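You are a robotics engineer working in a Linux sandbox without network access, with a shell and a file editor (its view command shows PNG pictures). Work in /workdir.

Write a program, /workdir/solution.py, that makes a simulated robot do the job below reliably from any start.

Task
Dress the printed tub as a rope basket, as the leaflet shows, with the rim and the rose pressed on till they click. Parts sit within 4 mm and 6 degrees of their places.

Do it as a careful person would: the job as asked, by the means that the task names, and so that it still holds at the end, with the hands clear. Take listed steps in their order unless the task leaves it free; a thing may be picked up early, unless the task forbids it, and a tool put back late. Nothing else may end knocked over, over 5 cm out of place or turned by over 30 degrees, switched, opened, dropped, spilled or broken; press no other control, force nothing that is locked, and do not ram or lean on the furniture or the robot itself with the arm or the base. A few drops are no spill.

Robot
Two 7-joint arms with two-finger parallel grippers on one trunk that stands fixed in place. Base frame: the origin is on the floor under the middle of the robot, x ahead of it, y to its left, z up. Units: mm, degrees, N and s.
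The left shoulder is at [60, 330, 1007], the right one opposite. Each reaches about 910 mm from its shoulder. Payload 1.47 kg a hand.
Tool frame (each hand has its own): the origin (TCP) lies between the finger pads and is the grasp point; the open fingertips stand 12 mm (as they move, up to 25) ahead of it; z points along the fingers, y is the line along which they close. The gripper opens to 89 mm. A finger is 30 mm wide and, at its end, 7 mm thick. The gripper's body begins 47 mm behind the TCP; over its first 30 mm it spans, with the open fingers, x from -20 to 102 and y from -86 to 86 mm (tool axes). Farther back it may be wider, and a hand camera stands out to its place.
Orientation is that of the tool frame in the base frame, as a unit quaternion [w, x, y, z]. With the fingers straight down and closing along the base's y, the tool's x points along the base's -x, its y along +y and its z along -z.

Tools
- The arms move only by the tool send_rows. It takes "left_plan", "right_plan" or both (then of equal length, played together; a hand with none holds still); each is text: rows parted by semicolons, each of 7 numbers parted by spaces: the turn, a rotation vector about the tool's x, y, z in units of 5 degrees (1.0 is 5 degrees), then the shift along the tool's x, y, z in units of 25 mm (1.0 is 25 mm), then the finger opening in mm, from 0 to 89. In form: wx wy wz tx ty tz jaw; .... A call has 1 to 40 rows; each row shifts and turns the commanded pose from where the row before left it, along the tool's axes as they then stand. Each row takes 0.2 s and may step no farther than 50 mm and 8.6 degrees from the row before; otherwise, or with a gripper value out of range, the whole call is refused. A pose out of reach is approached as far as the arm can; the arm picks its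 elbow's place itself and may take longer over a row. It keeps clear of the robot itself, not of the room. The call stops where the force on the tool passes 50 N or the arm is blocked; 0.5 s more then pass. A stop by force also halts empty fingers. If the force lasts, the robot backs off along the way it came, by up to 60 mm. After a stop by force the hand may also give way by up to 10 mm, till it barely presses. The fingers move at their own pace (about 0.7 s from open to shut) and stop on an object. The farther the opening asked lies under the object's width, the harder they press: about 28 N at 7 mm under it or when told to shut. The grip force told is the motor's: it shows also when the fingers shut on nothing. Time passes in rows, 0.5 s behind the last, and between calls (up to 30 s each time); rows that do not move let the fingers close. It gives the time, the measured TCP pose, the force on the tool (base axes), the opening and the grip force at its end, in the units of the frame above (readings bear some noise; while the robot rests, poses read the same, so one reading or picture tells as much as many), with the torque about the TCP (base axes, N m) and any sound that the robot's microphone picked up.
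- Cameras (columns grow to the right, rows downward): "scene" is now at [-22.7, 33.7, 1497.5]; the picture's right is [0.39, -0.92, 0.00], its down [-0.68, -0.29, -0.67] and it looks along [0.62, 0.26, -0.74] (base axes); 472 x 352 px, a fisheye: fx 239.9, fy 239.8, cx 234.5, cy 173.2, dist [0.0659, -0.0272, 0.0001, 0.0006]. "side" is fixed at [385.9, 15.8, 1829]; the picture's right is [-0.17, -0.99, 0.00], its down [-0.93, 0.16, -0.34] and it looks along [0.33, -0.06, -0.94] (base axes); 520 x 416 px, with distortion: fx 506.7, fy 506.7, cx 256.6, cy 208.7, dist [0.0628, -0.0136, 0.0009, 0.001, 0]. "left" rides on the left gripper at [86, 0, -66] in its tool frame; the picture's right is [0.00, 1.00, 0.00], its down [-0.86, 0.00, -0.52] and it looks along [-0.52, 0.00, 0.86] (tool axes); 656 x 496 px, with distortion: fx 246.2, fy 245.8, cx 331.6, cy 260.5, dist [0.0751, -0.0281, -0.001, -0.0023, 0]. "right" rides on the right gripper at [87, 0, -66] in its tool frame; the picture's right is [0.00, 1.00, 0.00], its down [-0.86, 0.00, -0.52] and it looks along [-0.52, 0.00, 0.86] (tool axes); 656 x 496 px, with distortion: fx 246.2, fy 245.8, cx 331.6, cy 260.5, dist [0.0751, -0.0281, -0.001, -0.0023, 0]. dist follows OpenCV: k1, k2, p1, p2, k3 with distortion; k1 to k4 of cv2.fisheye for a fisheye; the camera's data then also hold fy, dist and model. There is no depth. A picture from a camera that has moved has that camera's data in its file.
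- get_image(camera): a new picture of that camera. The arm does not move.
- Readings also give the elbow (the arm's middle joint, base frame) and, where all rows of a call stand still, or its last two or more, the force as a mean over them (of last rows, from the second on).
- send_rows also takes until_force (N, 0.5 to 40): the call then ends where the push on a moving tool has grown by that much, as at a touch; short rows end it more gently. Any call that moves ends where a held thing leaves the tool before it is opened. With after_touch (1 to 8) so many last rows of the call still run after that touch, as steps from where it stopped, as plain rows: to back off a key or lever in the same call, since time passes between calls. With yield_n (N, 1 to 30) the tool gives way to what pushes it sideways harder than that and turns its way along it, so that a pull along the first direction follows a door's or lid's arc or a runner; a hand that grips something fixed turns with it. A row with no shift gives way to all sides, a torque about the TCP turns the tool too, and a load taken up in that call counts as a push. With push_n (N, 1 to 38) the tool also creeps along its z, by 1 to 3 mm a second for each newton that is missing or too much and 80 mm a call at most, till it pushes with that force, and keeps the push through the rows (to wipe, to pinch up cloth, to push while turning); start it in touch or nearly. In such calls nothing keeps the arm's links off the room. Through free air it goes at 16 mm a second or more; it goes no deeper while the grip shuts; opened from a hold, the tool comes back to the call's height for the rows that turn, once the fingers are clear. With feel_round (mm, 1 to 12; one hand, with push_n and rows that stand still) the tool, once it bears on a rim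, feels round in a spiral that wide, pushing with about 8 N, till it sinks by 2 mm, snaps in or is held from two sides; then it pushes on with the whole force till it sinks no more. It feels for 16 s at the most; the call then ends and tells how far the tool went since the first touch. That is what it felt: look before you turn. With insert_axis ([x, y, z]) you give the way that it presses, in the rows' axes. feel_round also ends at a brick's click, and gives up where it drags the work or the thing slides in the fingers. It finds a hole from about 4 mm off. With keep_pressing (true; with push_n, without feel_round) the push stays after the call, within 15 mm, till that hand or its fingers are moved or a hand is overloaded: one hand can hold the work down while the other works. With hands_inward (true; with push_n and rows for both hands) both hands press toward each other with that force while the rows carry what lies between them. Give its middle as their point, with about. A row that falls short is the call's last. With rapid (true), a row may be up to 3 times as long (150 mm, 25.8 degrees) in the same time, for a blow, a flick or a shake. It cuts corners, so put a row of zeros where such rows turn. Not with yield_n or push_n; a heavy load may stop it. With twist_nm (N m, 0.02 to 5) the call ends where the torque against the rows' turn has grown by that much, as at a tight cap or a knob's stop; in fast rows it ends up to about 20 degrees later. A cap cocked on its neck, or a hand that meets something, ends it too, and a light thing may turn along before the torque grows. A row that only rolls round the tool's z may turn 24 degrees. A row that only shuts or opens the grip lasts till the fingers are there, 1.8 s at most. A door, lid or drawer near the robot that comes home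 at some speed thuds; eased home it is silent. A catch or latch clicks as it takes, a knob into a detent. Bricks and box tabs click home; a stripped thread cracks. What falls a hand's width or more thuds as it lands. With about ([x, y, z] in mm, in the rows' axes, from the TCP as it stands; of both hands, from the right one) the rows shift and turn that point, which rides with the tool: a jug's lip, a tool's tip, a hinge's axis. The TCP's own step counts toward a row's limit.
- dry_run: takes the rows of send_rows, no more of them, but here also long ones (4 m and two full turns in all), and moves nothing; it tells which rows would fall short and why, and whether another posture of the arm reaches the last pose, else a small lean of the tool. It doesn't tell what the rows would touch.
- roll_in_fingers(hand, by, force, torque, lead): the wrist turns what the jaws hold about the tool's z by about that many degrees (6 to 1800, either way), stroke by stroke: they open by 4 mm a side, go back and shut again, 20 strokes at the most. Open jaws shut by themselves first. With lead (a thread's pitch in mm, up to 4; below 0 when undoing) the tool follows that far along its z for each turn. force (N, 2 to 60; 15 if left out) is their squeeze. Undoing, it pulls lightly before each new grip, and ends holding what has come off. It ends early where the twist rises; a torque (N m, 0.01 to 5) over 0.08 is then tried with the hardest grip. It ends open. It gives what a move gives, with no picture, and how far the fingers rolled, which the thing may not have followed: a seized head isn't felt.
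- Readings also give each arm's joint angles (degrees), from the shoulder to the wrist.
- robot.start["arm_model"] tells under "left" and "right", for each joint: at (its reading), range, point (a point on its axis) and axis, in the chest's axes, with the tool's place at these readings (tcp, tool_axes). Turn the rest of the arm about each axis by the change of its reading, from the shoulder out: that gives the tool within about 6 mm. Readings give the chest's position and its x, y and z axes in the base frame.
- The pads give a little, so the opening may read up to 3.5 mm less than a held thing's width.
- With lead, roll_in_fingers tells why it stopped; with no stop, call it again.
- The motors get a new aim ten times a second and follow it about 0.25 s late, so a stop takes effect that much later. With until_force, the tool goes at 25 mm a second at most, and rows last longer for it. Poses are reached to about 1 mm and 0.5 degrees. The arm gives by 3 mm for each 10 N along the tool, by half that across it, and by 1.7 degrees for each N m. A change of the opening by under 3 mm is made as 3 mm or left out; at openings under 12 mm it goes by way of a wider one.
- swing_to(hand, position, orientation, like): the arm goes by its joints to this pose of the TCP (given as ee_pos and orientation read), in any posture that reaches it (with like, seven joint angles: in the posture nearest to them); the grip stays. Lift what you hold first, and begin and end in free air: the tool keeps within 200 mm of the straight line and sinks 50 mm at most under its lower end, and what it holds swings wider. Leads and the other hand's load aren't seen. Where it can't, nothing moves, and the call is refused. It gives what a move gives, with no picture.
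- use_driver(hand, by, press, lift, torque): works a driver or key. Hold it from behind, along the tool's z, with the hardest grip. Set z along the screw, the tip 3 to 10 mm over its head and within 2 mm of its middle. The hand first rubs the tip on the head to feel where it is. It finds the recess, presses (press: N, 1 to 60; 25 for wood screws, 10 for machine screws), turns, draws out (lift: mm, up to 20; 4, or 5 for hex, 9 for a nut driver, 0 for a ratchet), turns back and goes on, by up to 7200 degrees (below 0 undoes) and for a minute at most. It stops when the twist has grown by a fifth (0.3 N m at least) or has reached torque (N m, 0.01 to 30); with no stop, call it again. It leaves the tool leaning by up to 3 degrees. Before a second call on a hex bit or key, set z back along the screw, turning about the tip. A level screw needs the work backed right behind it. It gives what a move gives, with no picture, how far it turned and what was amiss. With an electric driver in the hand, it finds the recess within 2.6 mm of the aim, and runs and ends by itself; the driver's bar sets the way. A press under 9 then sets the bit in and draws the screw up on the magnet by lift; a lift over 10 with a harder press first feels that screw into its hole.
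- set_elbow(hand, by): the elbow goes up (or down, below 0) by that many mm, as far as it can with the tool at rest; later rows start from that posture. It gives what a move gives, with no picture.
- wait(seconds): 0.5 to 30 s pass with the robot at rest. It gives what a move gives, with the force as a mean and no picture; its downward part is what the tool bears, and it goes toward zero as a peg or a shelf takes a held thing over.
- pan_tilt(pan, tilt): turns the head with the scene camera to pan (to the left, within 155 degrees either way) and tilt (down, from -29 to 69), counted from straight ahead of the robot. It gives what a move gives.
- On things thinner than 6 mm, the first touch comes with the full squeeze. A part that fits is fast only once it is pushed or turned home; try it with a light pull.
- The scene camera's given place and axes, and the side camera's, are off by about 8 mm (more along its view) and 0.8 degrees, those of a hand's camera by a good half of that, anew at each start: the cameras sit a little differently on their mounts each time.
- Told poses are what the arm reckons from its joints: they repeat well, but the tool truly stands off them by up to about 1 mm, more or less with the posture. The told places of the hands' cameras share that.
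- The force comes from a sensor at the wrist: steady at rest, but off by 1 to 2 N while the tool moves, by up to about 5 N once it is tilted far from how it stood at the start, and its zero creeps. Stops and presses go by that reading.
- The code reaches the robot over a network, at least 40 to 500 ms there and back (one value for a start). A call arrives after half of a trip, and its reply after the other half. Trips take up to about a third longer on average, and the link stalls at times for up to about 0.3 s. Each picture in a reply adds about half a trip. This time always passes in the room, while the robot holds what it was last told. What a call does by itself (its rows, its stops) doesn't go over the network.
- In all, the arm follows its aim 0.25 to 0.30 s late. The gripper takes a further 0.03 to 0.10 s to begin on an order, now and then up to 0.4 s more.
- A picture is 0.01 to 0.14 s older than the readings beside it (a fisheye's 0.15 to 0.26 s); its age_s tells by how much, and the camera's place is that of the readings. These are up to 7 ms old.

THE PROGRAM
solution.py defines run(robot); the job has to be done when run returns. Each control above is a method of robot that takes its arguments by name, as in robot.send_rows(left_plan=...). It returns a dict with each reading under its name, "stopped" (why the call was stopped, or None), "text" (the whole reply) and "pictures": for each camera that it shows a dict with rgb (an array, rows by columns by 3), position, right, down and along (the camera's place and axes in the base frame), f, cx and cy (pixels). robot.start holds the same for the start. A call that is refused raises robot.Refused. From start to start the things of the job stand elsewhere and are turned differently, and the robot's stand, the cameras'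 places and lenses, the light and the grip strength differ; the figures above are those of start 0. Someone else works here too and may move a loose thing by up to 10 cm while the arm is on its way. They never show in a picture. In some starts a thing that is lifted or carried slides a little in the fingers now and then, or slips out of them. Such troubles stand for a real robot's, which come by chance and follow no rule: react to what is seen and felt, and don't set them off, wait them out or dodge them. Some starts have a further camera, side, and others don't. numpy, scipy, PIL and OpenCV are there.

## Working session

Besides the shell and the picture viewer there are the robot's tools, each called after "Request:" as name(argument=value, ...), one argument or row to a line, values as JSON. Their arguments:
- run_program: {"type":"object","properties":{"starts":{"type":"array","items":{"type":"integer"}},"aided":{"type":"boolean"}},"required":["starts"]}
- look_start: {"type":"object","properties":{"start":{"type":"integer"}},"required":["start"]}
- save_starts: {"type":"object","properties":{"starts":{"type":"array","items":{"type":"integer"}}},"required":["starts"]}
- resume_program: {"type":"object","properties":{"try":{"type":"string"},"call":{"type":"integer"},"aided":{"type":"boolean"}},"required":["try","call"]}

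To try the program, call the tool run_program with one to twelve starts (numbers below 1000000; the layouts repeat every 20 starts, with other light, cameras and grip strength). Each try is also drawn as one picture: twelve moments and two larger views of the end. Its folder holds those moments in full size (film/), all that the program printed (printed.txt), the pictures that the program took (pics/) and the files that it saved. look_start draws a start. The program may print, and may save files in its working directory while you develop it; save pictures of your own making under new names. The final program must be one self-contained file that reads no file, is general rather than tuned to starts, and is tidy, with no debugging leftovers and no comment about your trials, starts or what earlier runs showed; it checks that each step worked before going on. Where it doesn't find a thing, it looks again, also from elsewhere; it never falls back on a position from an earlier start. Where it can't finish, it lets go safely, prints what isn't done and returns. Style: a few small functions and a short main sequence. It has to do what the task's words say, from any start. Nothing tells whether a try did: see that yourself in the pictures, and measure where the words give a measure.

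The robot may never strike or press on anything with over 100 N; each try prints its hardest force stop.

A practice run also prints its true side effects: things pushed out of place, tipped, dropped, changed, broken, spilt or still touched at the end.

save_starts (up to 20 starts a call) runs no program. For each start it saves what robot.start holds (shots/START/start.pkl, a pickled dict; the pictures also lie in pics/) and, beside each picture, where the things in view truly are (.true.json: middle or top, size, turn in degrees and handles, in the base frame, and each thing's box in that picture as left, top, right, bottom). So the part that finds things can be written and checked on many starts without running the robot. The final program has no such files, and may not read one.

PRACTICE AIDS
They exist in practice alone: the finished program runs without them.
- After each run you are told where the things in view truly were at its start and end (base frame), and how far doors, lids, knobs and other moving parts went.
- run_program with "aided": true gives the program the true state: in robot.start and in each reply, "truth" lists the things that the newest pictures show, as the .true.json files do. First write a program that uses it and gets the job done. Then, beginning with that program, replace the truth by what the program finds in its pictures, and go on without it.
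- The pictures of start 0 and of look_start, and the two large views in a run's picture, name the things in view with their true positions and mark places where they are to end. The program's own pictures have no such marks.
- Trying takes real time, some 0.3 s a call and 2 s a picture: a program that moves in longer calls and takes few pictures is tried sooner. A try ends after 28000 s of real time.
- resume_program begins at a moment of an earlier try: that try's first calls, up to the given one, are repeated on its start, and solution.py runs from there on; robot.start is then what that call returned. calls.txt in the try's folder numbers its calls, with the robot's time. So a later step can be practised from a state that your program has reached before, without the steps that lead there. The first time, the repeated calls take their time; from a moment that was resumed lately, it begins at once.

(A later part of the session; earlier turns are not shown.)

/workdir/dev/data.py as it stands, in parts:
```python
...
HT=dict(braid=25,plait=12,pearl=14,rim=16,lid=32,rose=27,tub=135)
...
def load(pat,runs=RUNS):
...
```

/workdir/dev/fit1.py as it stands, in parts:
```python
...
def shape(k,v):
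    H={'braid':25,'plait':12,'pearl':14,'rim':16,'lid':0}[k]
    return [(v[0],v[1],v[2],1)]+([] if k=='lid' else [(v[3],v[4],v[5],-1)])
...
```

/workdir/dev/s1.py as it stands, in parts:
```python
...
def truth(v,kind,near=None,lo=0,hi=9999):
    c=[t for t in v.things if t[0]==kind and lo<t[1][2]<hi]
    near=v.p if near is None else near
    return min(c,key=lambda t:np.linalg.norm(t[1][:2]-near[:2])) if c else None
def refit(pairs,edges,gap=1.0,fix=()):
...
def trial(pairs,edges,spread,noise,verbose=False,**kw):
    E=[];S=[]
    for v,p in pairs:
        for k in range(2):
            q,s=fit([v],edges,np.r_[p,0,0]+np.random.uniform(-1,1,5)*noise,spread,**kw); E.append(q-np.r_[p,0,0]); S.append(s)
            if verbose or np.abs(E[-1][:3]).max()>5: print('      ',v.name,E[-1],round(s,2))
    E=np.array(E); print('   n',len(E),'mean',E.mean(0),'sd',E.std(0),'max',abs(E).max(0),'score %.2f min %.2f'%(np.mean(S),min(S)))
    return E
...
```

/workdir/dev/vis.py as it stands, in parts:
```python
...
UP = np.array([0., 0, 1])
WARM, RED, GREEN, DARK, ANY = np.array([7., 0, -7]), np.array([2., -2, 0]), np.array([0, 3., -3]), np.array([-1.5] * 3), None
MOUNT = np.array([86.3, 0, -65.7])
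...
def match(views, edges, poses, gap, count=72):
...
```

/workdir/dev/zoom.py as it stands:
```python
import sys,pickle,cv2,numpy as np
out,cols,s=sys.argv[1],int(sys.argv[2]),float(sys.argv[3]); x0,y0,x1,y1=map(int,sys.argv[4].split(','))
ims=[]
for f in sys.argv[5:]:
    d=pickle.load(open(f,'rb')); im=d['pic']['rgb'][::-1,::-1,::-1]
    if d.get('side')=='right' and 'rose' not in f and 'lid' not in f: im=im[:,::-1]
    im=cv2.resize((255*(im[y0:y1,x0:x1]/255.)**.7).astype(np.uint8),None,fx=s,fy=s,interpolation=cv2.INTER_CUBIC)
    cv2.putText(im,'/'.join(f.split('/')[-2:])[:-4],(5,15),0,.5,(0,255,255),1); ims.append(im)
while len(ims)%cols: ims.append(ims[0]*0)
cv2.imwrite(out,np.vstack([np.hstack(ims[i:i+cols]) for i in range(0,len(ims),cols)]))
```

View /workdir/v/a.png

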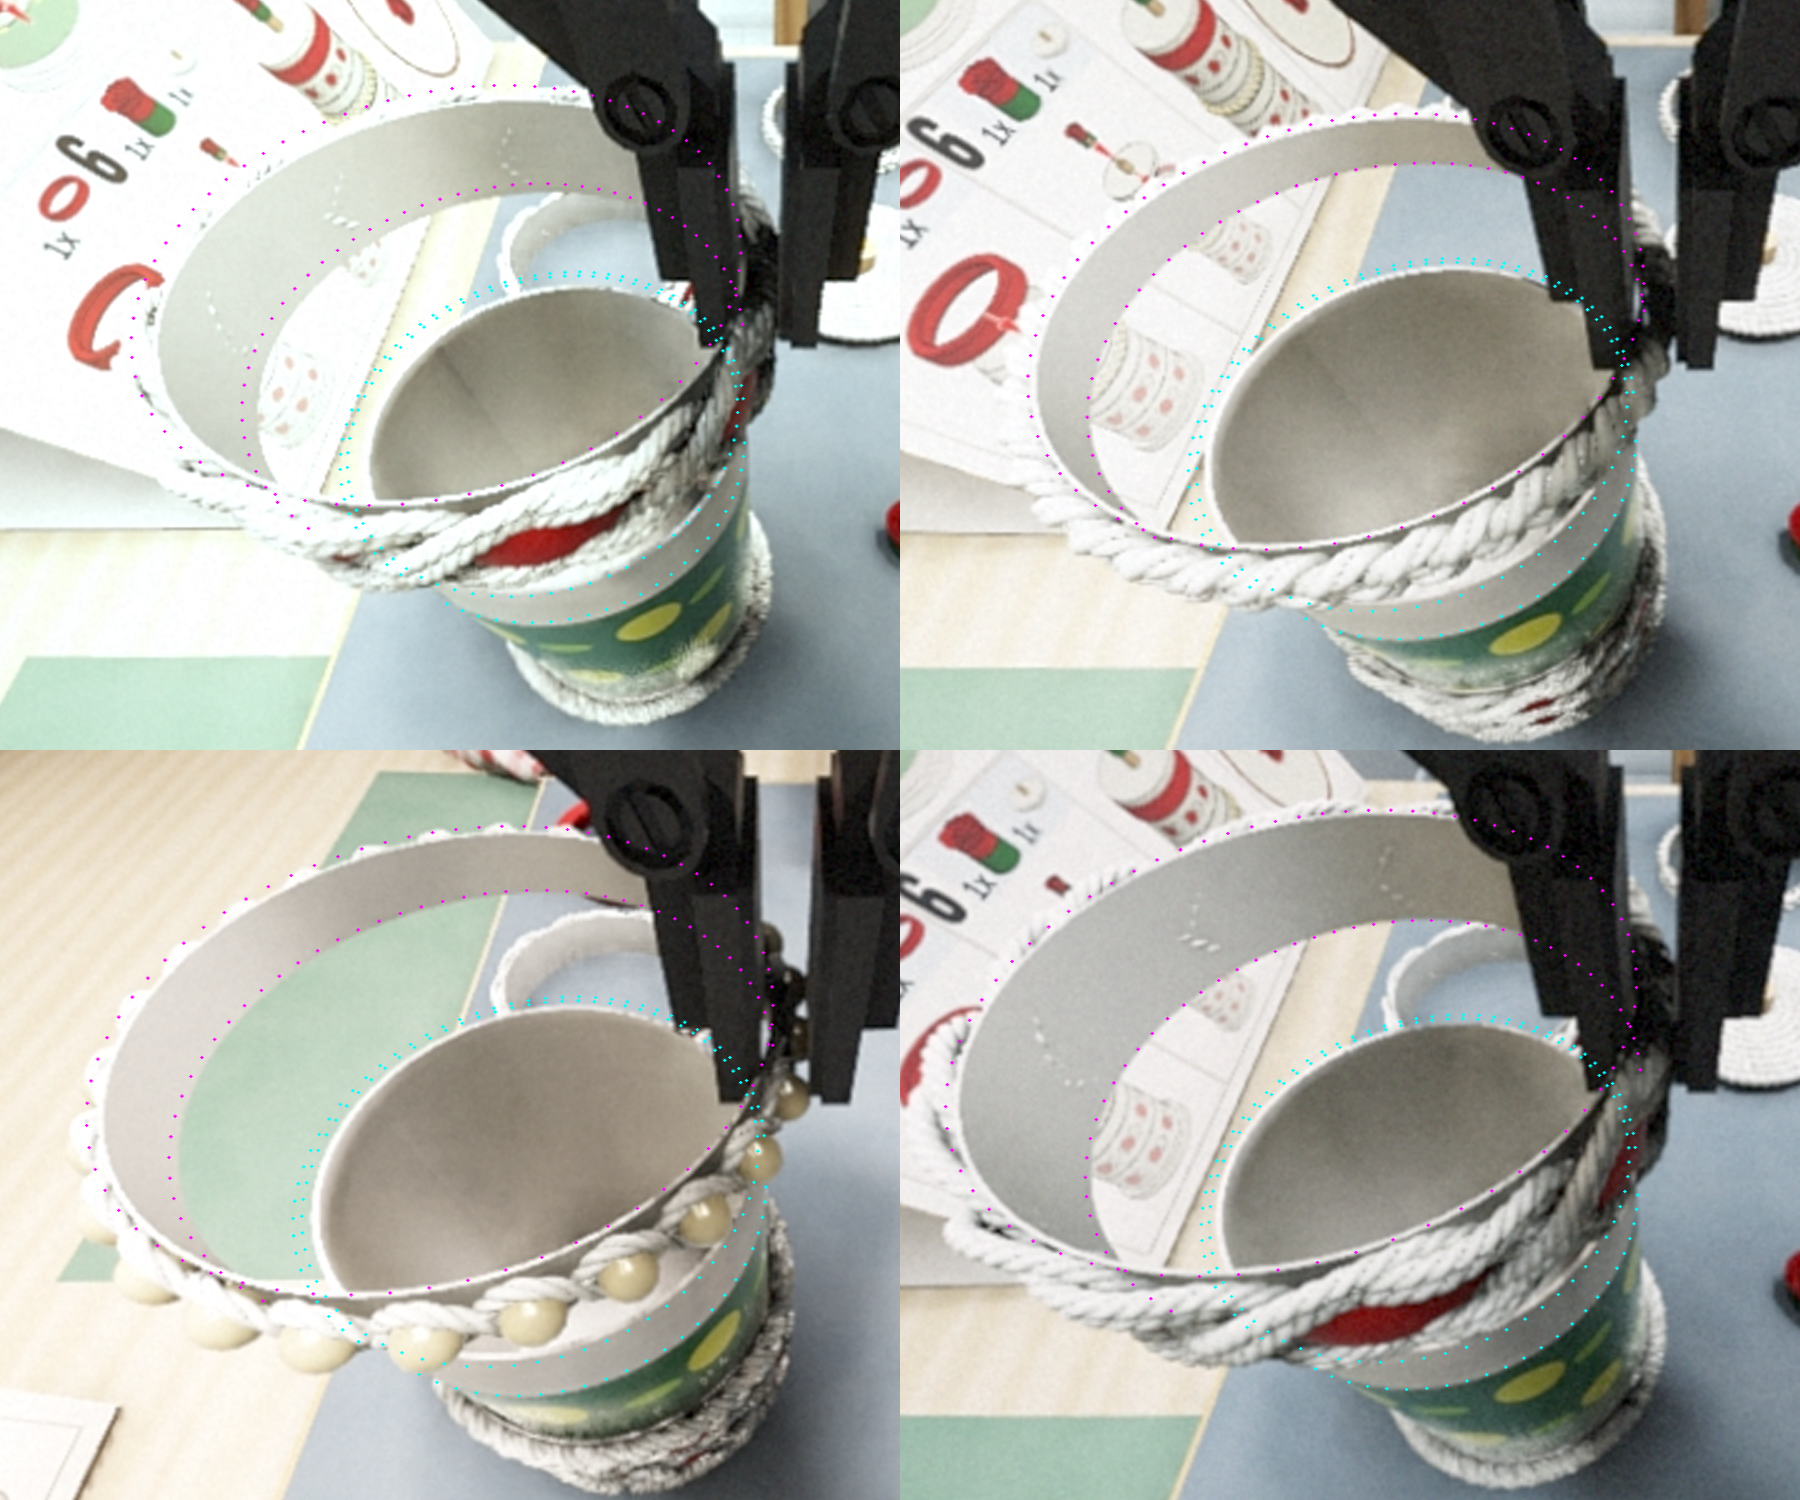

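```bash
cd /workdir/dev; cat > s4.py <<'E'
from s1 import *
def refit2(pairs,make,x0,gap=.7):
    x0=np.array(x0,float)
    f=lambda x:-np.mean([match([v],make(*x),np.r_[p,0,0][None],gap,144)[0] for v,p in pairs])
    r=minimize(f,x0,method='Nelder-Mead',options=dict(xatol=.05,fatol=1e-4,initial_simplex=x0+np.vstack([0*x0,np.eye(len(x0))])))
    print('   ',r.x.round(2),'%.2f -> %.2f'%(-f(x0),-r.fun)); return make(*r.x)
if __name__=='__main__':
  for k in ('braid','plait','pearl'):
    H=HT[k]
    V=load(f'*_{k}_held')+load(f'*_{k}_over')
    P=[(v,truth(v,k,v.p+[55,0,0],lo=890)) for v in V]; P=[(v,t[1]) for v,t in P if t and t[2]<1]
    print(k,len(P))
    e=refit2(P,lambda r,h,l:[(r,N,h,DARK),(r,h,l,ANY)],[50.3,H,0]); trial(P,e,[2,2,2,3,3],[3,3,2,3,3])
  V=[v for k in('braid','plait','pearl','rim') for v in load(f'*_{k}_over')]
  P=[(v,truth(v,'tub')) for v in V]; P=[(v,t[1]) for v,t in P if t and t[2]<1 and np.linalg.norm(v.p[:2]+[55,0]-t[1][:2])<20]
  print('tub',len(P))
  e1=refit2(P,lambda r,h:[(r,h,h,DARK)],[46,135]);e2=refit2(P,lambda r,h:[(r,N,h,ANY)],[47.5,135]);e3=refit2(P,lambda r,h:[(r,h,N,-GREEN)],[50,119])
  V=load('*_cal')+[v for v in load('*_look') if abs(v.p[2]-1010)<5 and not any(t[0]=='rim' and t[1][2]>800 for t in v.things)]
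  P2=[(v,truth(v,'tub')) for v in V]; P2=[(v,t[1]) for v,t in P2 if t and t[2]<1]
  print('far',len(P2))
  e1=refit2(P2,lambda r,h:[(r,h,h,DARK)],[46,135],1.2);e2=refit2(P2,lambda r,h:[(r,N,h,ANY)],[47.5,135],1.2);e3=refit2(P2,lambda r,h:[(r,h,N,-GREEN)],[50,119],1.2)
E
time python3 s4.py
```

```text
braid 31
    [51.51 22.68 -0.99] 0.23 -> 0.36
       start3/00323_l_braid_held [-5.84  4.3   1.6  -0.24 -3.75] 0.58
       start3/00323_l_braid_held [-5.82  4.26  1.56 -0.26 -3.83] 0.58
       start0/00281_l_braid_held [-5.63  2.71  1.71 -1.27 -3.18] 0.56
       start1/01789_l_braid_held [-6.32  4.37  0.2  -1.19 -2.49] 0.53
       start1/01789_l_braid_held [-6.26  3.39  0.26 -0.09 -2.55] 0.52
       start4/00329_l_braid_held [-5.44  4.02  2.19 -0.64 -4.02] 0.52
       start4/00329_l_braid_held [-5.52  4.06  2.28 -0.57 -3.98] 0.52
       start5/00563_r_braid_held [-5.5  -1.79  2.74 -1.15 -1.67] 0.52
       start6/00672_r_braid_held [-5.08 -2.68  2.17 -0.91 -3.03] 0.54
       start6/00672_r_braid_held [-5.09 -3.93  2.31 -0.22 -2.58] 0.51
       start7/00282_l_braid_held [-5.82  4.68  1.95 -0.9  -4.03] 0.55
       start7/00282_l_braid_held [-5.83  4.64  1.94 -0.92 -4.06] 0.55
       start3/02087_l_braid_over [-5.15  2.64  2.21  1.01 -2.73] 0.57
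       start3/02087_l_braid_over [-5.16  2.54  2.18  1.27 -2.86] 0.57
       start0/01662_l_braid_over [-5.17  0.44  1.69  0.83 -2.03] 0.54
       start0/01662_l_braid_over [-6.21  2.41  1.09 -1.17 -3.84] 0.55
       start1/00307_l_braid_over [-6.22  3.1   0.56  0.49 -3.85] 0.48
       start1/00307_l_braid_over [-6.62  4.43  0.71 -0.56 -3.86] 0.5
       start1/01814_l_braid_over [-6.34  2.29  1.52  2.24 -2.36] 0.48
       start7/00307_l_braid_over [-5.04  3.94  1.59 -1.62 -3.7 ] 0.52
       start7/00307_l_braid_over [-5.69  4.42  2.21 -1.38 -3.51] 0.5
       start7/02173_l_braid_over [-5.48  3.8   2.38 -0.51 -2.9 ] 0.51
       start7/02173_l_braid_over [-5.5   3.85  2.44 -0.48 -2.92] 0.51
   n 62 mean [-3.94  0.81  1.14 -0.12 -2.46] sd [1.94 2.71 1.1  1.12 1.28] max [6.62 4.68 2.81 2.73 4.98] score 0.52 min 0.42
plait 17
    [51.09 10.13 -0.67] 0.26 -> 0.37
       start3/01026_l_plait_held [-7.17  3.3   4.44  2.84 -2.7 ] 0.62
       start3/01026_l_plait_held [-7.2   3.37  4.47  2.81 -2.63] 0.62
       start1/00886_l_plait_held [-6.13  1.91  2.01  2.5  -0.22] 0.52
       start1/00886_l_plait_held [-7.38  3.49  1.07  0.54 -2.45] 0.55
       start5/01462_r_plait_held [-5.21 -1.92  3.15 -1.94 -1.13] 0.53
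       start5/01462_r_plait_held [-5.69 -3.61  2.72 -0.06 -1.56] 0.53
       start6/01713_r_plait_held [-5.66 -3.51  2.38 -0.38 -1.62] 0.57
       start6/01713_r_plait_held [-5.64 -3.49  2.35 -0.37 -1.64] 0.57
       start3/01057_l_plait_over [-6.    4.46  2.02  0.01 -4.06] 0.59
       start3/01057_l_plait_over [-5.63  3.    3.66  2.64 -1.74] 0.58
       start1/00912_l_plait_over [-7.5   4.32  1.24  0.34 -2.96] 0.52
       start1/00912_l_plait_over [-5.21  1.99  1.31  1.9  -0.58] 0.53
       start4/01705_r_plait_over [-6.13 -3.02  2.04 -1.16 -2.66] 0.47
       start4/01705_r_plait_over [-6.17 -2.59  2.41 -2.07 -2.68] 0.52
       start6/01743_r_plait_over [-5.01 -3.16  2.29 -0.27 -1.98] 0.55
       start7/01889_r_plait_over [-6.14 -2.55  3.33 -2.35 -2.41] 0.53
       start7/01889_r_plait_over [-6.14 -2.51  3.26 -2.26 -2.45] 0.53
   n 34 mean [-4.4  -0.33  2.49 -0.07 -1.16] sd [2.02 2.57 0.93 1.48 1.21] max [7.5  4.46 4.47 2.84 4.06] score 0.54 min 0.47
pearl 9
    [50.88 12.04 -0.78] 0.19 -> 0.40
       start6/01369_r_pearl_held [-5.98 -2.96  2.45 -1.07 -2.91] 0.54
       start5/01191_r_pearl_over [-5.23 -2.26  2.79 -1.2  -1.85] 0.47
       start5/01191_r_pearl_over [-5.23 -1.93  3.59 -2.29 -1.11] 0.46
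   n 18 mean [-3.05 -1.93  1.42 -0.17 -1.25] sd [2.35 1.13 1.62 1.45 1.05] max [5.98 4.5  3.59 3.05 3.84] score 0.51 min 0.46
tub 40
    [ 44.24 135.4 ] 0.11 -> 0.25
    [ 45.51 134.19] 0.35 -> 0.53
    [ 48.38 107.11] 0.01 -> 0.13
far 70
    [ 44.95 132.98] 0.23 -> 0.36
    [ 46.33 133.16] 0.41 -> 0.46
    [ 48.42 111.82] 0.02 -> 0.21
real	0m19.341s
user	0m18.406s
sys	0m0.881s
```

```bash
cd /workdir; R=runs/015_start6; python3 dev/zoom.py v/a.png 4 1.2 150,0,510,380 $(ls $R/*_lid_close.pkl | head -1) $(ls $R/*_lid_held.pkl | head -1) $(ls $R/*_lid_over.pkl | head -1) $(ls $R/*_lid_after.pkl | head -1)  $(ls $R/*_rose_close.pkl | head -1) $(ls $R/*_rose_held.pkl | head -1) $(ls $R/*_rose_over.pkl | head -1) $(ls $R/*_rose_near.pkl | head -1) $(ls $R/*_rose_after.pkl | head -1) $(ls $R/*_rim_after.pkl | head -1) $(ls $R/*_rim_top.pkl | head -1) $(ls $R/*_rim_pressed.pkl | head -1)
```

```text
(no output)
```

View /workdir/v/a.png

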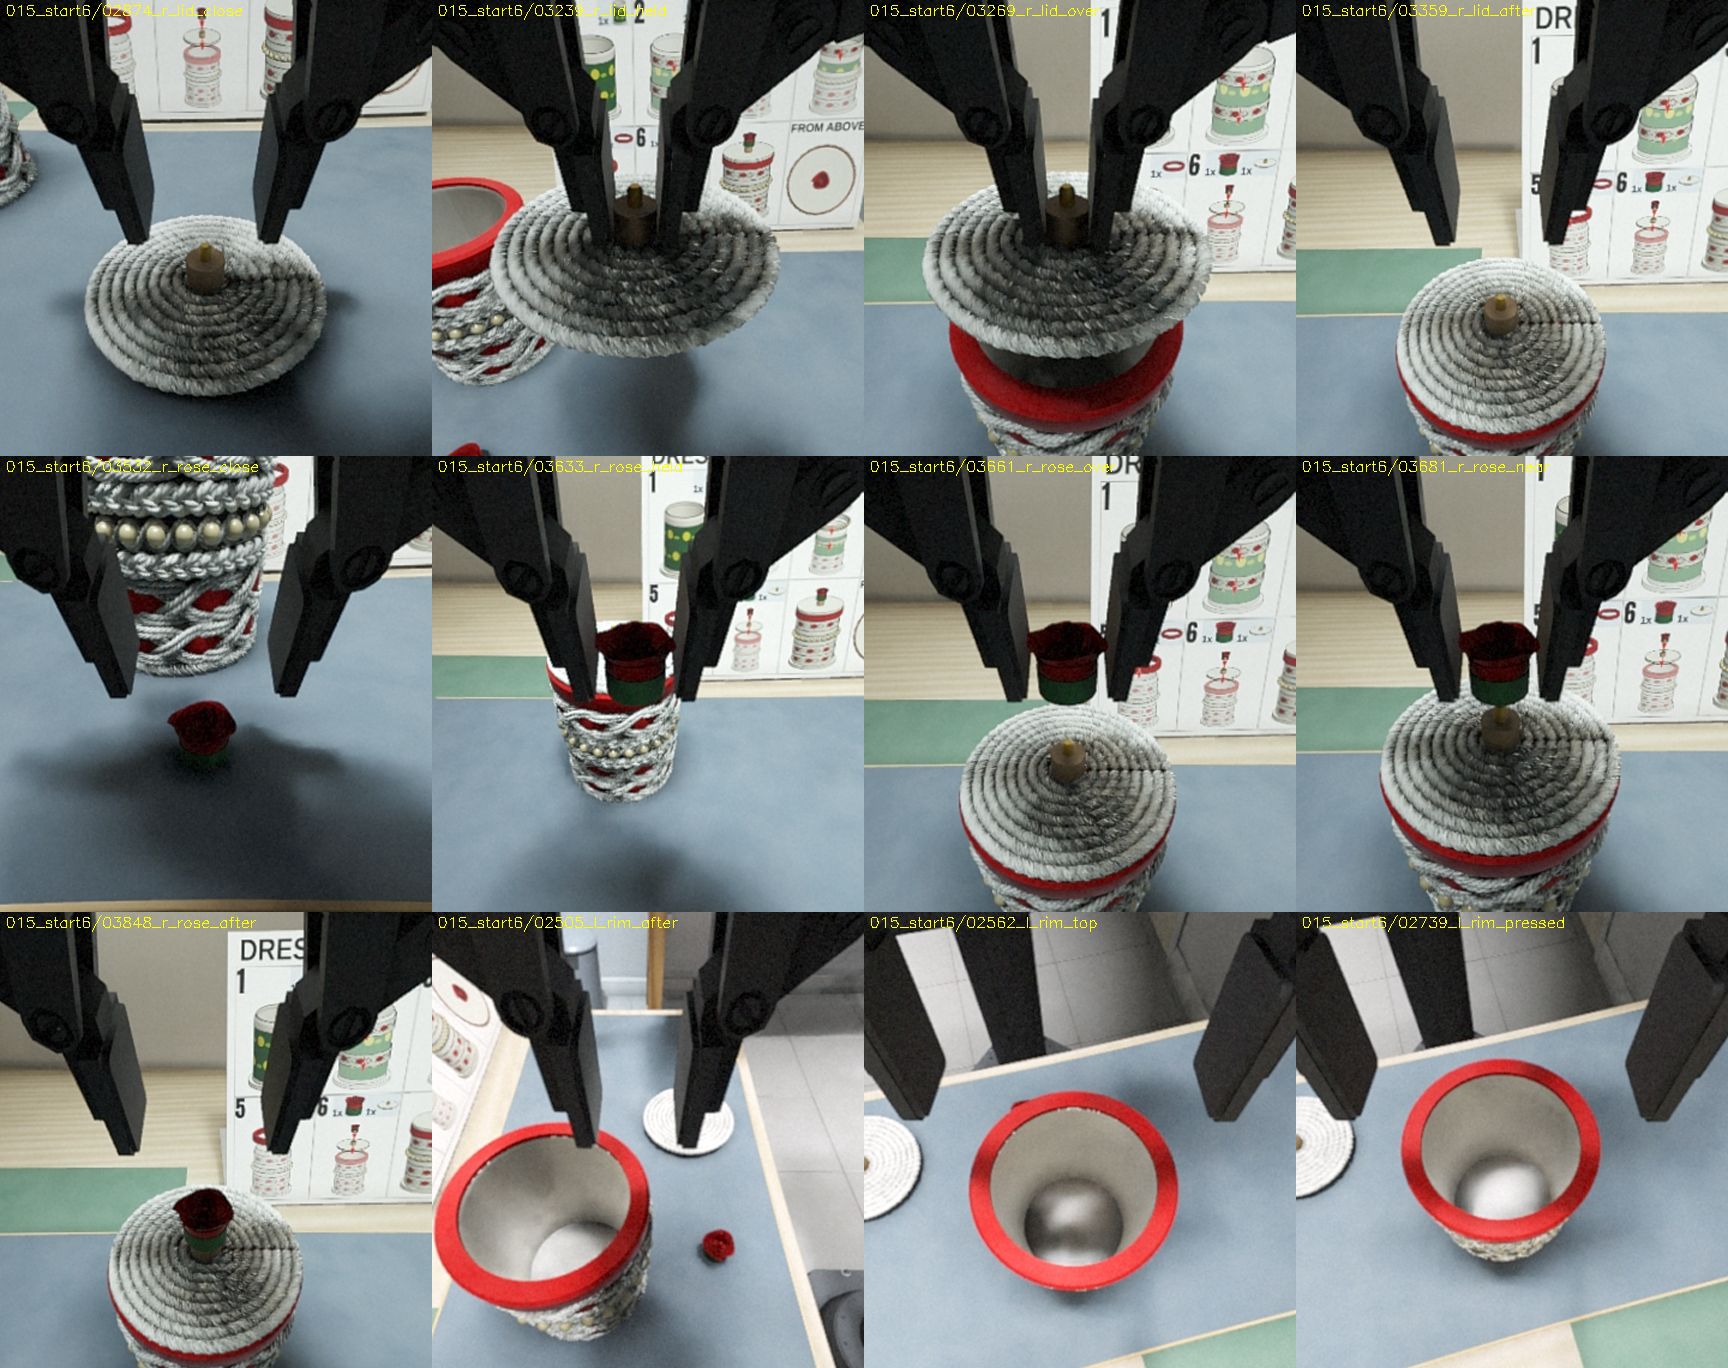

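```bash
cd /workdir/dev; cat > s7.py <<'E'
from s4 import *
from scipy.ndimage import maximum_filter
SH=dict(braid=[(58.1,3.1,22,WARM),(50.3,21.8,.5,-WARM)],plait=[(58.2,2.3,8.6,WARM),(50.5,10.2,.5,-WARM)],pearl=[(58.7,5.3,8.4,WARM),(50.7,11.6,0,-WARM)],
   rim=[(56.7,9,13,RED),(45.5,14.7,11.8,-RED)],lid=[(55.4,6.4,10.5,WARM),(8.2,10.7,23.7,WARM)],rose=[(11.6,10.7,22.3,RED)])
def looks(r,s):
    return [v for v in load(f'*_{s}_*_look',[r])+load(f'*_{s}_end',[r]) if abs(v.p[2]-1010)<5 and abs(v.p[0]-600)<5]
if __name__=='__main__':
  V=[v for r in RUNS for s in 'lr' for v in looks(r,s)]
  for k,e in SH.items():
    P=[(v,t[1]) for v in V for t in v.things if t[0]==k and t[2]<1 and t[1][2]<751 and t[1][1]*np.sign(v.p[1])>-30 and np.linalg.norm(t[1][:2]-[712,0])>100][::2][:30]
    print(k,len(P)); e2=refit(P,e,1.5); trial(P,e,[4,4,0,0,0],[4,4,0,0,0])
E
time python3 s7.py
```

```text
braid 17
     [58.9  4.8 21.7] 0.36 -> 0.37
     [49.9 22.9  3.3] 0.37 -> 0.38
   n 34 mean [0.86 0.02 0.   0.   0.  ] sd [1.6  1.06 0.   0.   0.  ] max [3.56 2.71 0.   0.   0.  ] score 0.42 min 0.31
plait 17
     [59.   2.4  6.2] 0.39 -> 0.40
     [50.1 11.3 -0.8] 0.39 -> 0.40
   n 34 mean [-0.03  0.82  0.    0.    0.  ] sd [1.61 1.35 0.   0.   0.  ] max [2.89 2.85 0.   0.   0.  ] score 0.48 min 0.40
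pearl 7
     [60.3  5.3  2.9] 0.35 -> 0.41
     [50.8 10.5 -3.3] 0.41 -> 0.44
   n 14 mean [-0.8   1.42  0.    0.    0.  ] sd [0.85 0.83 0.   0.   0.  ] max [2.34 2.23 0.   0.   0.  ] score 0.49 min 0.41
rim 13
     [56.4 10.2 17.1] 0.57 -> 0.61
     [44.9 15.2 15.5] 0.59 -> 0.61
   n 26 mean [0.61 0.06 0.   0.   0.  ] sd [2.08 1.03 0.   0.   0.  ] max [4.37 2.13 0.   0.   0.  ] score 0.69 min 0.65
lid 14
     [56.1  7.5 12.3] 0.32 -> 0.34
     [ 4.   1.2 24.4] 0.49 -> 0.54
   n 28 mean [-0.2  0.2  0.   0.   0. ] sd [0.86 1.27 0.   0.   0.  ] max [1.99 2.46 0.   0.   0.  ] score 0.42 min 0.34
rose 29
     [11.1 12.  21.5] 0.50 -> 0.52
       start1/00436_l_plait_look [2.98 6.21 0.   0.   0.  ] 0.57
       start1/00436_l_plait_look [2.99 6.26 0.   0.   0.  ] 0.57
       start1/01943_l_rim_look [2.99 6.08 0.   0.   0.  ] 0.56
       start1/01943_l_rim_look [2.94 6.04 0.   0.   0.  ] 0.56
       start7/00107_l_braid_look [1.95 6.74 0.   0.   0.  ] 0.56
       start7/00107_l_braid_look [1.94 6.72 0.   0.   0.  ] 0.56
       start7/01220_l_braid_look [1.31 6.88 0.   0.   0.  ] 0.56
       start7/01220_l_braid_look [1.34 6.92 0.   0.   0.  ] 0.56
   n 58 mean [1.22 1.13 0.   0.   0.  ] sd [1.72 2.64 0.   0.   0.  ] max [4.67 6.92 0.   0.   0.  ] score 0.60 min 0.55
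real	0m19.713s
user	0m19.502s
sys	0m0.291s
```

```bash
cd /workdir/dev; cat > s8.py <<'E'
from s7 import *
GRID=np.mgrid[350:950:5.5,-650:650:5.5,0:1,0:1,0:1][...,0,0,0].transpose(1,2,0)
def scan(views,edges,heights,count=4):
    poses=GRID+np.reshape(heights,(-1,1,1,1))*[0,0,1,0,0]
    scores=np.array([match(views,edges,p.reshape(-1,5),3,24).reshape(p.shape[:2]) for p in poses])
    scores[scores<maximum_filter(scores,7)]=-1
    return poses.reshape(-1,5)[np.argsort(-scores,None)[:count]]
TUB=[(44.6,134.5,134.5,DARK),(45.9,N,134,ANY),(49,110,N,-GREEN),(59,3,N,WARM)]
if __name__=='__main__':
  for r in RUNS:
    V=[load(f'*_{s}_cal',[r])[0] for s in 'lr']; tub=truth(V[0],'tub')[1]
    t=time.time(); c=scan(V,TUB[:3],np.arange(650,850,8.)); t1=time.time()-t
    print(r,'%.1fs'%t1,*['%s %.2f |'%((q[:3]-tub).round(1),s) for q,s in [fit(V,TUB,g,[5,5,5,0,0]) for g in c]])
  for r in RUNS:
    for s in 'lr':
      for v in looks(r,s)[::3]:
        tub=truth(v,'tub')[1]; F=[]
        for k,e in SH.items():
            for g in scan([v],e,[749]):
                if np.linalg.norm(g[:2]-tub[:2])<(70 if k=='rose' else 100): continue
                q,sc=fit([v],e,g,[4,4,0,0,0]); t=min(v.things,key=lambda t:np.linalg.norm(t[1][:2]-q[:2])); d=np.linalg.norm(t[1][:2]-q[:2])
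                F.append((sc,k,t[0] if d<15 else '-',q[:2]))
        F.sort(key=lambda f:-f[0]); K=[]
        for f in F:
            o=[g for g in K if np.linalg.norm(g[0][3]-f[3])<30]
            if o: o[0].append(f)
            else: K.append([f])
        print(v.name[:14],' | '.join('%s@%d,%d:'%(g[0][2],*g[0][3])+','.join('%s%d'%(f[1][:2],f[0]*100) for f in g[:3]) for g in K if g[0][0]>.22))
E
time python3 s8.py
```

```text
014_start3 16.9s [  40.3 -337.   -97.7] 0.36 | [ 1.3 -1.2  0.6] 0.53 | [ 41.4 210.7 -61.3] 0.34 | [-97.7 293.9 -97.2] 0.25 |
015_start0 17.9s [ 38.8 208.5 -67.7] 0.35 | [-1.6 -2.6 -2.2] 0.46 | [  40.1 -339.6  -88.9] 0.34 | [ 39.7 334.8 -53.2] 0.31 |
015_start1 14.1s [-0.5  2.8 -2.1] 0.42 | [  38.9 -336.4  -92.2] 0.33 | [-304.3   -1.3  -52.3] 0.21 | [ 42.  211.5 -65.1] 0.30 |
015_start4 16.2s [ 41.2 209.4 -65.6] 0.32 | [ 0.3 -1.7 -0.2] 0.39 | [ 40.4 335.6 -52.7] 0.32 | [  41.6 -337.7  -86.9] 0.33 |
015_start5 18.6s [  41.2 -336.3  -94.1] 0.35 | [ 1.1 -0.8 -0.2] 0.39 | [ 41.7 209.6 -65.3] 0.34 | [ 42.6 334.6 -53.9] 0.33 |
015_start6 16.2s [ 0.2 -1.4 -1.7] 0.50 | [  40.2 -337.5  -91.4] 0.34 | [ 42.3 209.5 -67.5] 0.34 | [  39.9 -207.1  -72.3] 0.27 |
015_start7 17.8s [ 0.5  4.9 -0.3] 0.40 | [ 43.6 213.4 -62.3] 0.27 | [  41.6 -335.6  -88.4] 0.33 | [ 43.2 337.6 -51.1] 0.32 |
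start3/00115_l rim@756,338:pl77,pe76,ri71 | plait@603,337:pe58,pl57,br48 | rose@590,-21:ro58 | braid@754,187:br51 | braid@603,187:br48,pe35,pl33 | lid@604,-196:li45 | -@701,348:li37,ro27 | plait@604,-348:pl36,pe33 | -@723,376:ro27
start3/02235_l rim@756,338:pl78,pe76,ri70 | rose@590,-22:ro55,li38 | lid@604,-199:li43,pl19,pe18 | -@703,352:li37,ro27 | -@767,290:li34 | -@731,380:ro27
start3/00155_r rim@753,349:pe70,pl70,ri46 | rose@587,-20:ro55 | pearl@750,-338:pe52,pl51,br46 | plait@601,-338:pe48,pl47,br46 | lid@601,-189:li47 | braid@751,-188:br46,pe31 | -@703,332:ro32 | -@728,284:ro30 | plait@603,344:pl29
start3/01892_r rose@587,-17:ro55,li39 | lid@601,-188:li46,pl22,pe22 | -@662,184:ro33 | -@815,160:ro33 | -@666,141:ro32 | -@731,141:br24,pl19,pe18 | -@736,229:pe23,pl23,br20
start0/00103_l rim@751,338:pl71,ri69,pe68 | rose@585,-19:ro58 | plait@599,338:pe50,pl49,br43 | braid@749,189:br42 | braid@599,189:br40 | lid@599,-189:li34 | pearl@749,-339:pl30,pe30 | plait@599,-341:pl29,pe28 | -@723,386:ro26 | -@695,347:ro25
start0/00137_r rim@748,340:pe69,pl68,ri46 | rose@585,-22:ro60 | pearl@751,-340:pe49,pl47,br41 | plait@600,-341:pe48,pl46,br45 | lid@600,-191:li44 | braid@750,-190:br42,pe31 | -@699,325:ro30 | -@721,275:ro28 | plait@599,334:pl28
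start1/00104_l rim@756,340:pl76,pe75,ri68 | rose@589,-13:ro55 | plait@604,340:pe41,pl40,br33 | lid@602,-180:li37 | braid@753,190:br34,pe29,pl29 | braid@603,191:br30 | pearl@750,-328:pe29,pl28 | -@698,349:ro25 | -@730,382:ro25
start1/01943_l rim@756,340:pl76,pe75,ri69 | rose@589,-13:ro56,li39 | lid@603,-180:li35 | -@703,352:li35,ro25 | -@731,381:ro24
start1/00138_r rim@750,351:pe71,pl69,ri46 | rose@585,-18:ro64 | pearl@748,-338:pe41,pl40,br36 | plait@599,-338:pe41,pl40,br36 | braid@749,-189:br30 | -@701,334:ro30 | -@727,281:ro29 | plait@599,343:pl24
start1/01647_r rose@585,-19:ro62,li36 | -@663,184:ro31 | -@669,131:ro29 | -@734,135:br24,pl21,pe20 | -@734,224:pe22,pl22,br18
start4/00116_l rim@753,338:pl70,pe68,ri66 | rose@588,-19:ro56 | plait@601,338:pe40,pl39,br35 | -@723,381:li35,ro23 | braid@751,189:br35,pe28 | braid@602,189:br31 | pearl@753,-342:pl28 | plait@603,-342:pl26,pe26 | -@694,343:ro23
start4/00158_r rim@753,346:pe61,pl61,br43 | rose@587,-21:ro61 | plait@601,-339:pe49,pl49,br41 | pearl@752,-339:pe45,pl43,br37 | lid@602,-190:li39 | braid@752,-190:br38,pe29 | -@728,280:ro30 | plait@602,337:pl29 | -@703,329:ro26
start4/02941_r rim@752,345:pe66,pl64,ri43 | rose@587,-21:ro64,li38 | -@724,276:li34,ro26 | braid@727,-150:br33,pe24,pl23 | plait@602,337:pl31,pe28 | -@705,329:ro27
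start5/00099_l rim@757,339:pl74,pe73,ri69 | rose@591,-20:ro60 | plait@604,339:pe44,pl44,br35 | braid@755,189:br38,pe31 | braid@605,189:br35 | -@703,353:li34 | lid@607,-190:li32 | plait@608,-343:pl30,pe29 | pearl@758,-347:pl29 | -@731,381:ro23
start5/02105_l rim@757,340:pl75,pe73,ri69 | rose@591,-19:ro59,li37 | -@725,382:li35,ro23 | -@703,354:li33 | lid@606,-189:li33
start5/00132_r rim@751,350:pe64,pl62,br42 | rose@587,-19:ro61,li39 | plait@602,-338:pe45,pl44,br41 | pearl@752,-337:pe45,pl42,br38 | lid@602,-189:li36 | braid@752,-187:br36,pe28,pl27 | -@724,285:ro30 | -@702,336:ro26
start5/01535_r rim@751,348:pe64,pl62,br42 | rose@587,-19:ro63,li40 | lid@602,-189:li35 | -@725,279:li35,ro27 | -@702,332:ro27 | -@732,94:pl24 | plait@670,-117:pe23,pl22,br21
start5/03549_r -@748,88:ro36 | -@698,99:ro36 | -@753,319:ro33,li32 | -@739,144:br25,pl14,ri10
start6/00113_l rim@757,340:pl78,pe78,ri70 | plait@604,340:pe56,pl54,br49 | rose@590,-17:ro54 | braid@754,189:br49 | braid@604,190:br47,pe34,pl33 | lid@605,-189:li44 | -@728,384:li38,ro26 | plait@604,-338:pl34,pe32 | -@821,479:li32 | -@699,352:ro27
start6/02217_l rim@756,340:pl78,pe77,ri70 | rose@590,-17:ro55,li41 | lid@603,-187:li40 | -@736,388:li35,ro26 | -@824,483:li30 | -@699,347:ro26 | -@759,286:ro24
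start6/00153_r rim@751,344:pe70,pl68,ri47 | rose@587,-21:ro62 | plait@601,-339:pe56,pl55,br44 | pearl@751,-338:pe55,pl55,br44 | lid@601,-190:li54 | braid@751,-189:br52 | plait@601,337:pl38,pe35 | -@724,277:ro32 | -@701,327:ro30
start6/01880_r rose@587,-22:ro62,li39 | lid@601,-190:li54,pe18 | -@663,183:ro33 | -@702,102:li32 | -@817,149:ro32 | -@733,135:br24,pl20,pl19 | -@745,224:pl23,pe23,br19
start6/03931_r -@740,82:ro40 | -@700,93:ro38 | -@753,308:ro33,li33,li33 | -@739,139:br27,pl18,ri11
start7/00107_l rim@757,341:pl77,pe76,ri67 | rose@588,-13:ro56 | plait@603,342:pe47,pl46,br40 | lid@602,-181:li42 | braid@753,191:br41 | braid@603,192:br38 | -@730,386:li35,ro25 | pearl@749,-327:pe34,pl33 | plait@600,-327:pl31,pe30 | -@698,348:ro24
start7/02302_l rim@757,340:pl77,pe76,ri67 | rose@587,-13:ro56 | lid@600,-182:li42 | -@729,384:li35,ro24 | -@703,354:li34 | -@758,287:ro22
start7/00141_r -@757,358:pe73,pl71,ri45 | rose@588,-16:ro63 | plait@601,-337:pe50,pl49,br43 | pearl@751,-337:pe49,pl48,br40 | lid@602,-187:li41 | braid@752,-188:br41,pe31 | -@735,285:li35,ro30 | plait@604,351:pl29 | -@707,344:ro28
start7/01419_r -@757,356:pe74,pl72,ri46 | rose@588,-16:ro65,li38 | plait@601,-337:pe50,pl49,br42 | lid@602,-188:li41 | pearl@737,-184:pe40,pl39,br31 | -@731,288:ro30
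real	3m22.340s
user	3m28.510s
sys	0m14.003s
```

```bash
cd /workdir/dev; cat > s9.py <<'E'
from s7 import *
def pairs(pat,kind,near=20,lo=0):
    P=[(v,truth(v,kind,np.array([712,0]),lo=lo)) for v in load(pat)]
    return [(v,t[1]) for v,t in P if t and t[2]<1.5 and (lo==0 or np.linalg.norm(t[1][:2]-[712,0])<30) and v.p[2]<985]
if __name__=='__main__':
  P=[p for k in('braid','plait','pearl','rim') for p in pairs(f'*_{k}_over','tub') if np.linalg.norm(p[0].p[:2]+[55,0]-p[1][:2])<20]
  print('tub',len(P))
  for e in ([(44.6,135,135,DARK),(45.8,N,134.2,ANY)],[(44.6,N,135,DARK),(45.8,N,134.2,ANY)],[(44.6,N,135,DARK),(45.8,N,134.2,ANY),(50,110,N,-GREEN)]):
    e=refit(P,e,.8); trial(P,e,[3,3,0,0,0],[4,4,0,0,0]); trial(P,e,[3,3,1.5,0,0],[4,4,1,0,0])
  P=pairs('*_lid_over','rim',lo=860); print('rim under lid',len(P))
  e=refit(P,SH['rim'],.8); trial(P,SH['rim'],[3,3,0,0,0],[4,4,0,0,0]);trial(P,e,[3,3,0,0,0],[4,4,0,0,0])
  P=pairs('*_rim_top','rim',lo=860)+pairs('*_rim_pressed','rim',lo=860)+pairs('*_rim_after','rim',lo=860); print('rim top',len(P),[round(p[2],1) for v,p in P])
  e=refit(P,SH['rim'],.8); trial(P,SH['rim'],[3,3,2,2,2],[4,4,2,0,0])
  P=pairs('*_rose_over','lid',lo=860)+pairs('*_lid_after','lid',lo=860); print('lid top',len(P))
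  e=refit(P,SH['lid']+[(56,8,N,-RED),(57,-9,N,RED)],.8); trial(P,SH['lid'],[3,3,0,0,0],[4,4,0,0,0]);trial(P,e,[3,3,0,0,0],[4,4,0,0,0]);trial(P,e[1:],[3,3,0,0,0],[4,4,0,0,0])
E
time python3 s9.py
```

```text
tub 40
     [ 44.2 135.9 135.4] 0.26 -> 0.27
     [ 45.6   nan 134.1] 0.55 -> 0.56
   n 80 mean [-0.69 -0.14  0.    0.    0.  ] sd [1.27 0.87 0.   0.   0.  ] max [4.71 1.95 0.   0.   0.  ] score 0.49 min 0.42
       start3/00354_l_braid_over [ 3.26 -5.02 -5.16  0.    0.  ] 0.57
       start3/00354_l_braid_over [ 3.27 -4.98 -5.16  0.    0.  ] 0.57
       start0/00307_l_braid_over [ 3.87 -8.19 -6.59  0.    0.  ] 0.55
       start0/00307_l_braid_over [ 3.85 -8.16 -6.57  0.    0.  ] 0.55
       start7/00307_l_braid_over [ 3.63 -6.33 -5.37  0.    0.  ] 0.54
       start7/00307_l_braid_over [ 3.69 -6.33 -5.41  0.    0.  ] 0.54
   n 80 mean [-0.21 -0.72 -0.38  0.    0.  ] sd [2.23 2.46 2.63 0.   0.  ] max [4.74 8.19 6.59 0.   0.  ] score 0.51 min 0.43
     [ 44.2   nan 135.4] 0.36 -> 0.36
     [ 45.6   nan 134.1] 0.55 -> 0.56
   n 80 mean [-0.5 -0.2  0.   0.   0. ] sd [1.13 0.98 0.   0.   0.  ] max [4.14 2.4  0.   0.   0.  ] score 0.59 min 0.44
       start0/01972_l_rim_over [ 3.39 -6.47 -4.58  0.    0.  ] 0.46
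       start0/01972_l_rim_over [ 4.93 -8.78 -6.61  0.    0.  ] 0.45
       start1/02126_l_rim_over [-8.13  7.28  6.07  0.    0.  ] 0.51
       start1/02126_l_rim_over [-8.13  7.42  6.23  0.    0.  ] 0.51
       start7/02481_l_rim_over [ 1.89 -5.27 -3.54  0.    0.  ] 0.48
   n 80 mean [-0.53  0.16  0.1   0.    0.  ] sd [2.02 2.28 2.05 0.   0.  ] max [8.13 8.78 6.61 0.   0.  ] score 0.60 min 0.45
     [ 44.2   nan 135.4] 0.36 -> 0.36
     [ 45.6   nan 134.1] 0.55 -> 0.56
     [ 48.8 108.5   nan] 0.12 -> 0.14
   n 80 mean [-0.52 -0.24  0.    0.    0.  ] sd [1.11 0.92 0.   0.   0.  ] max [4.15 2.45 0.   0.   0.  ] score 0.51 min 0.37
       start1/02126_l_rim_over [-12.87  14.37  12.95   0.     0.  ] 0.47
       start7/02481_l_rim_over [ 1.98 -5.16 -3.48  0.    0.  ] 0.39
       start7/02481_l_rim_over [ 1.91 -5.37 -3.62  0.    0.  ] 0.39
   n 80 mean [-0.82 -0.13  0.4   0.    0.  ] sd [1.8  2.15 1.97 0.   0.  ] max [12.87 14.37 12.95  0.    0.  ] score 0.51 min 0.39
rim under lid 5
     [56.5 11.8 12.4] 0.25 -> 0.29
     [46.3 17.   8.1] 0.22 -> 0.24
   n 10 mean [0.56 0.01 0.   0.   0.  ] sd [0.62 0.35 0.   0.   0.  ] max [1.29 0.58 0.   0.   0.  ] score 0.29 min 0.28
   n 10 mean [0.06 0.11 0.   0.   0.  ] sd [0.55 0.35 0.   0.   0.  ] max [0.83 0.66 0.   0.   0.  ] score 0.31 min 0.30
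rim top 18 [np.float64(872.0), np.float64(872.0), np.float64(872.0), np.float64(872.0), np.float64(872.0), np.float64(872.0), np.float64(871.0), np.float64(871.0), np.float64(871.0), np.float64(871.0), np.float64(871.0), np.float64(871.0), np.float64(872.0), np.float64(872.0), np.float64(872.0), np.float64(872.0), np.float64(872.0), np.float64(872.0)]
     [57.4  9.8 11.7] 0.52 -> 0.55
     [46.4 15.8 11.3] 0.50 -> 0.55
   n 36 mean [ 0.23 -0.12  1.17 -0.45  0.18] sd [1.24 0.66 0.81 0.6  0.44] max [2.28 1.28 2.65 2.02 1.28] score 0.72 min 0.68
lid top 9
     [56.7  5.8  5.6] -0.05 -> 0.38
     [ 8.4 11.9 24.1] 0.59 -> 0.61
     [54.8  7.1  nan] 0.11 -> 0.67
     [56.4  4.   nan] 0.16 -> 0.56
   n 18 mean [-0.91 -0.04  0.    0.    0.  ] sd [0.47 0.35 0.   0.   0.  ] max [1.6  0.86 0.   0.   0.  ] score 0.50 min 0.45
   n 18 mean [-0.01  0.02  0.    0.    0.  ] sd [0.42 0.36 0.   0.   0.  ] max [0.83 0.76 0.   0.   0.  ] score 0.60 min 0.58
   n 18 mean [-0.   -0.06  0.    0.    0.  ] sd [0.42 0.37 0.   0.   0.  ] max [0.81 0.87 0.   0.   0.  ] score 0.71 min 0.68
real	1m12.111s
user	1m11.979s
sys	0m0.183s
```

```bash
cd /workdir/dev; sed -i 's/np.array(\[0, 3., -3\])/np.array([-2., 3, -1])/' vis.py; cat > s10.py <<'E'
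from s9 import *
import s1
P=[p for k in('braid','plait','pearl','rim') for p in pairs(f'*_{k}_over','tub') if np.linalg.norm(p[0].p[:2]+[55,0]-p[1][:2])<20]
for e in ([(44.3,N,135.3,DARK),(45.6,N,134.1,ANY),(50.3,119,N,-DARK)],[(44.3,N,135.3,DARK),(45.6,N,134.1,ANY),(50.3,119,N,-GREEN)]):
    e=refit(P,e,.8); E=trial(P,e,[3,3,0,0,0],[4,4,0,0,0]);
    for (v,p),x in zip(P,E[::2]):
        if abs(x).max()>1.9: print(v.name,x)
V=[v for v in load('*_rose_over')+load('*_rose_near')+load('*_rose_held') if v.width>20]
P=[(v,truth(v,'rose',lo=890)) for v in V]; P=[(v,t[1]) for v,t in P if t and t[2]<3.5]; print('rose',len(P))
e=refit(P,[(11.5,11,N,RED),(11.5,0,N,GREEN),(11.5,0,N,DARK),(15,N,25,RED)],.6)
for ee in (e[:2],[e[0],e[2]],e[:3]): trial(P,ee,[1.5,1.5,0,0,0],[2,2,0,0,0])
trial(P,e[:3],[1.5,1.5,1,0,0],[2,2,0,0,0])
E
time python3 s10.py
```

```text
     [ 44.2   nan 135.4] 0.36 -> 0.36
     [ 45.6   nan 134.1] 0.56 -> 0.56
     [ 49.6 113.3   nan] 0.30 -> 0.42
   n 80 mean [-0.39 -0.23  0.    0.    0.  ] sd [1.02 0.86 0.   0.   0.  ] max [3.99 3.2  0.   0.   0.  ] score 0.56 min 0.31
start1/01814_l_braid_over [-3.4   0.78  0.    0.    0.  ]
start1/00912_l_plait_over [-3.1   0.39  0.    0.    0.  ]
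start0/01972_l_rim_over [-0.72 -2.05  0.    0.    0.  ]
start1/02126_l_rim_over [-3.98  1.06  0.    0.    0.  ]
start6/02425_l_rim_over [ 0.26 -3.2   0.    0.    0.  ]
     [ 44.2   nan 135.4] 0.36 -> 0.36
     [ 45.6   nan 134.1] 0.56 -> 0.56
     [ 49.6 112.5   nan] 0.12 -> 0.20
   n 80 mean [-0.44 -0.25  0.    0.    0.  ] sd [0.94 0.95 0.   0.   0.  ] max [3.41 2.8  0.   0.   0.  ] score 0.52 min 0.37
start1/00307_l_braid_over [-2.4   0.78  0.    0.    0.  ]
start1/01814_l_braid_over [-3.41  0.95  0.    0.    0.  ]
start1/00912_l_plait_over [-3.06  0.41  0.    0.    0.  ]
start0/01972_l_rim_over [-0.81 -2.32  0.    0.    0.  ]
start1/02126_l_rim_over [-2.53  2.8   0.    0.    0.  ]
rose 18
     [9.6 8.6 nan] 0.38 -> 0.48
     [10.7 -0.7  nan] 0.38 -> 0.39
     [11.5 -0.3  nan] 0.71 -> 0.72
     [18.4  nan 23.9] -0.01 -> 0.01
   n 36 mean [-0.07 -0.01  0.    0.    0.  ] sd [0.55 0.56 0.   0.   0.  ] max [1.76 1.19 0.   0.   0.  ] score 0.62 min 0.56
   n 36 mean [-0.14 -0.21  0.    0.    0.  ] sd [0.56 0.46 0.   0.   0.  ] max [1.71 1.1  0.   0.   0.  ] score 0.75 min 0.62
   n 36 mean [-0.08 -0.17  0.    0.    0.  ] sd [0.52 0.54 0.   0.   0.  ] max [1.71 1.21 0.   0.   0.  ] score 0.69 min 0.62
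   n 36 mean [-0.7  -0.13  0.45  0.    0.  ] sd [1.1  0.49 0.69 0.   0.  ] max [3.64 1.23 2.43 0.   0.  ] score 0.69 min 0.62
real	0m35.934s
user	0m35.938s
sys	0m0.123s
```

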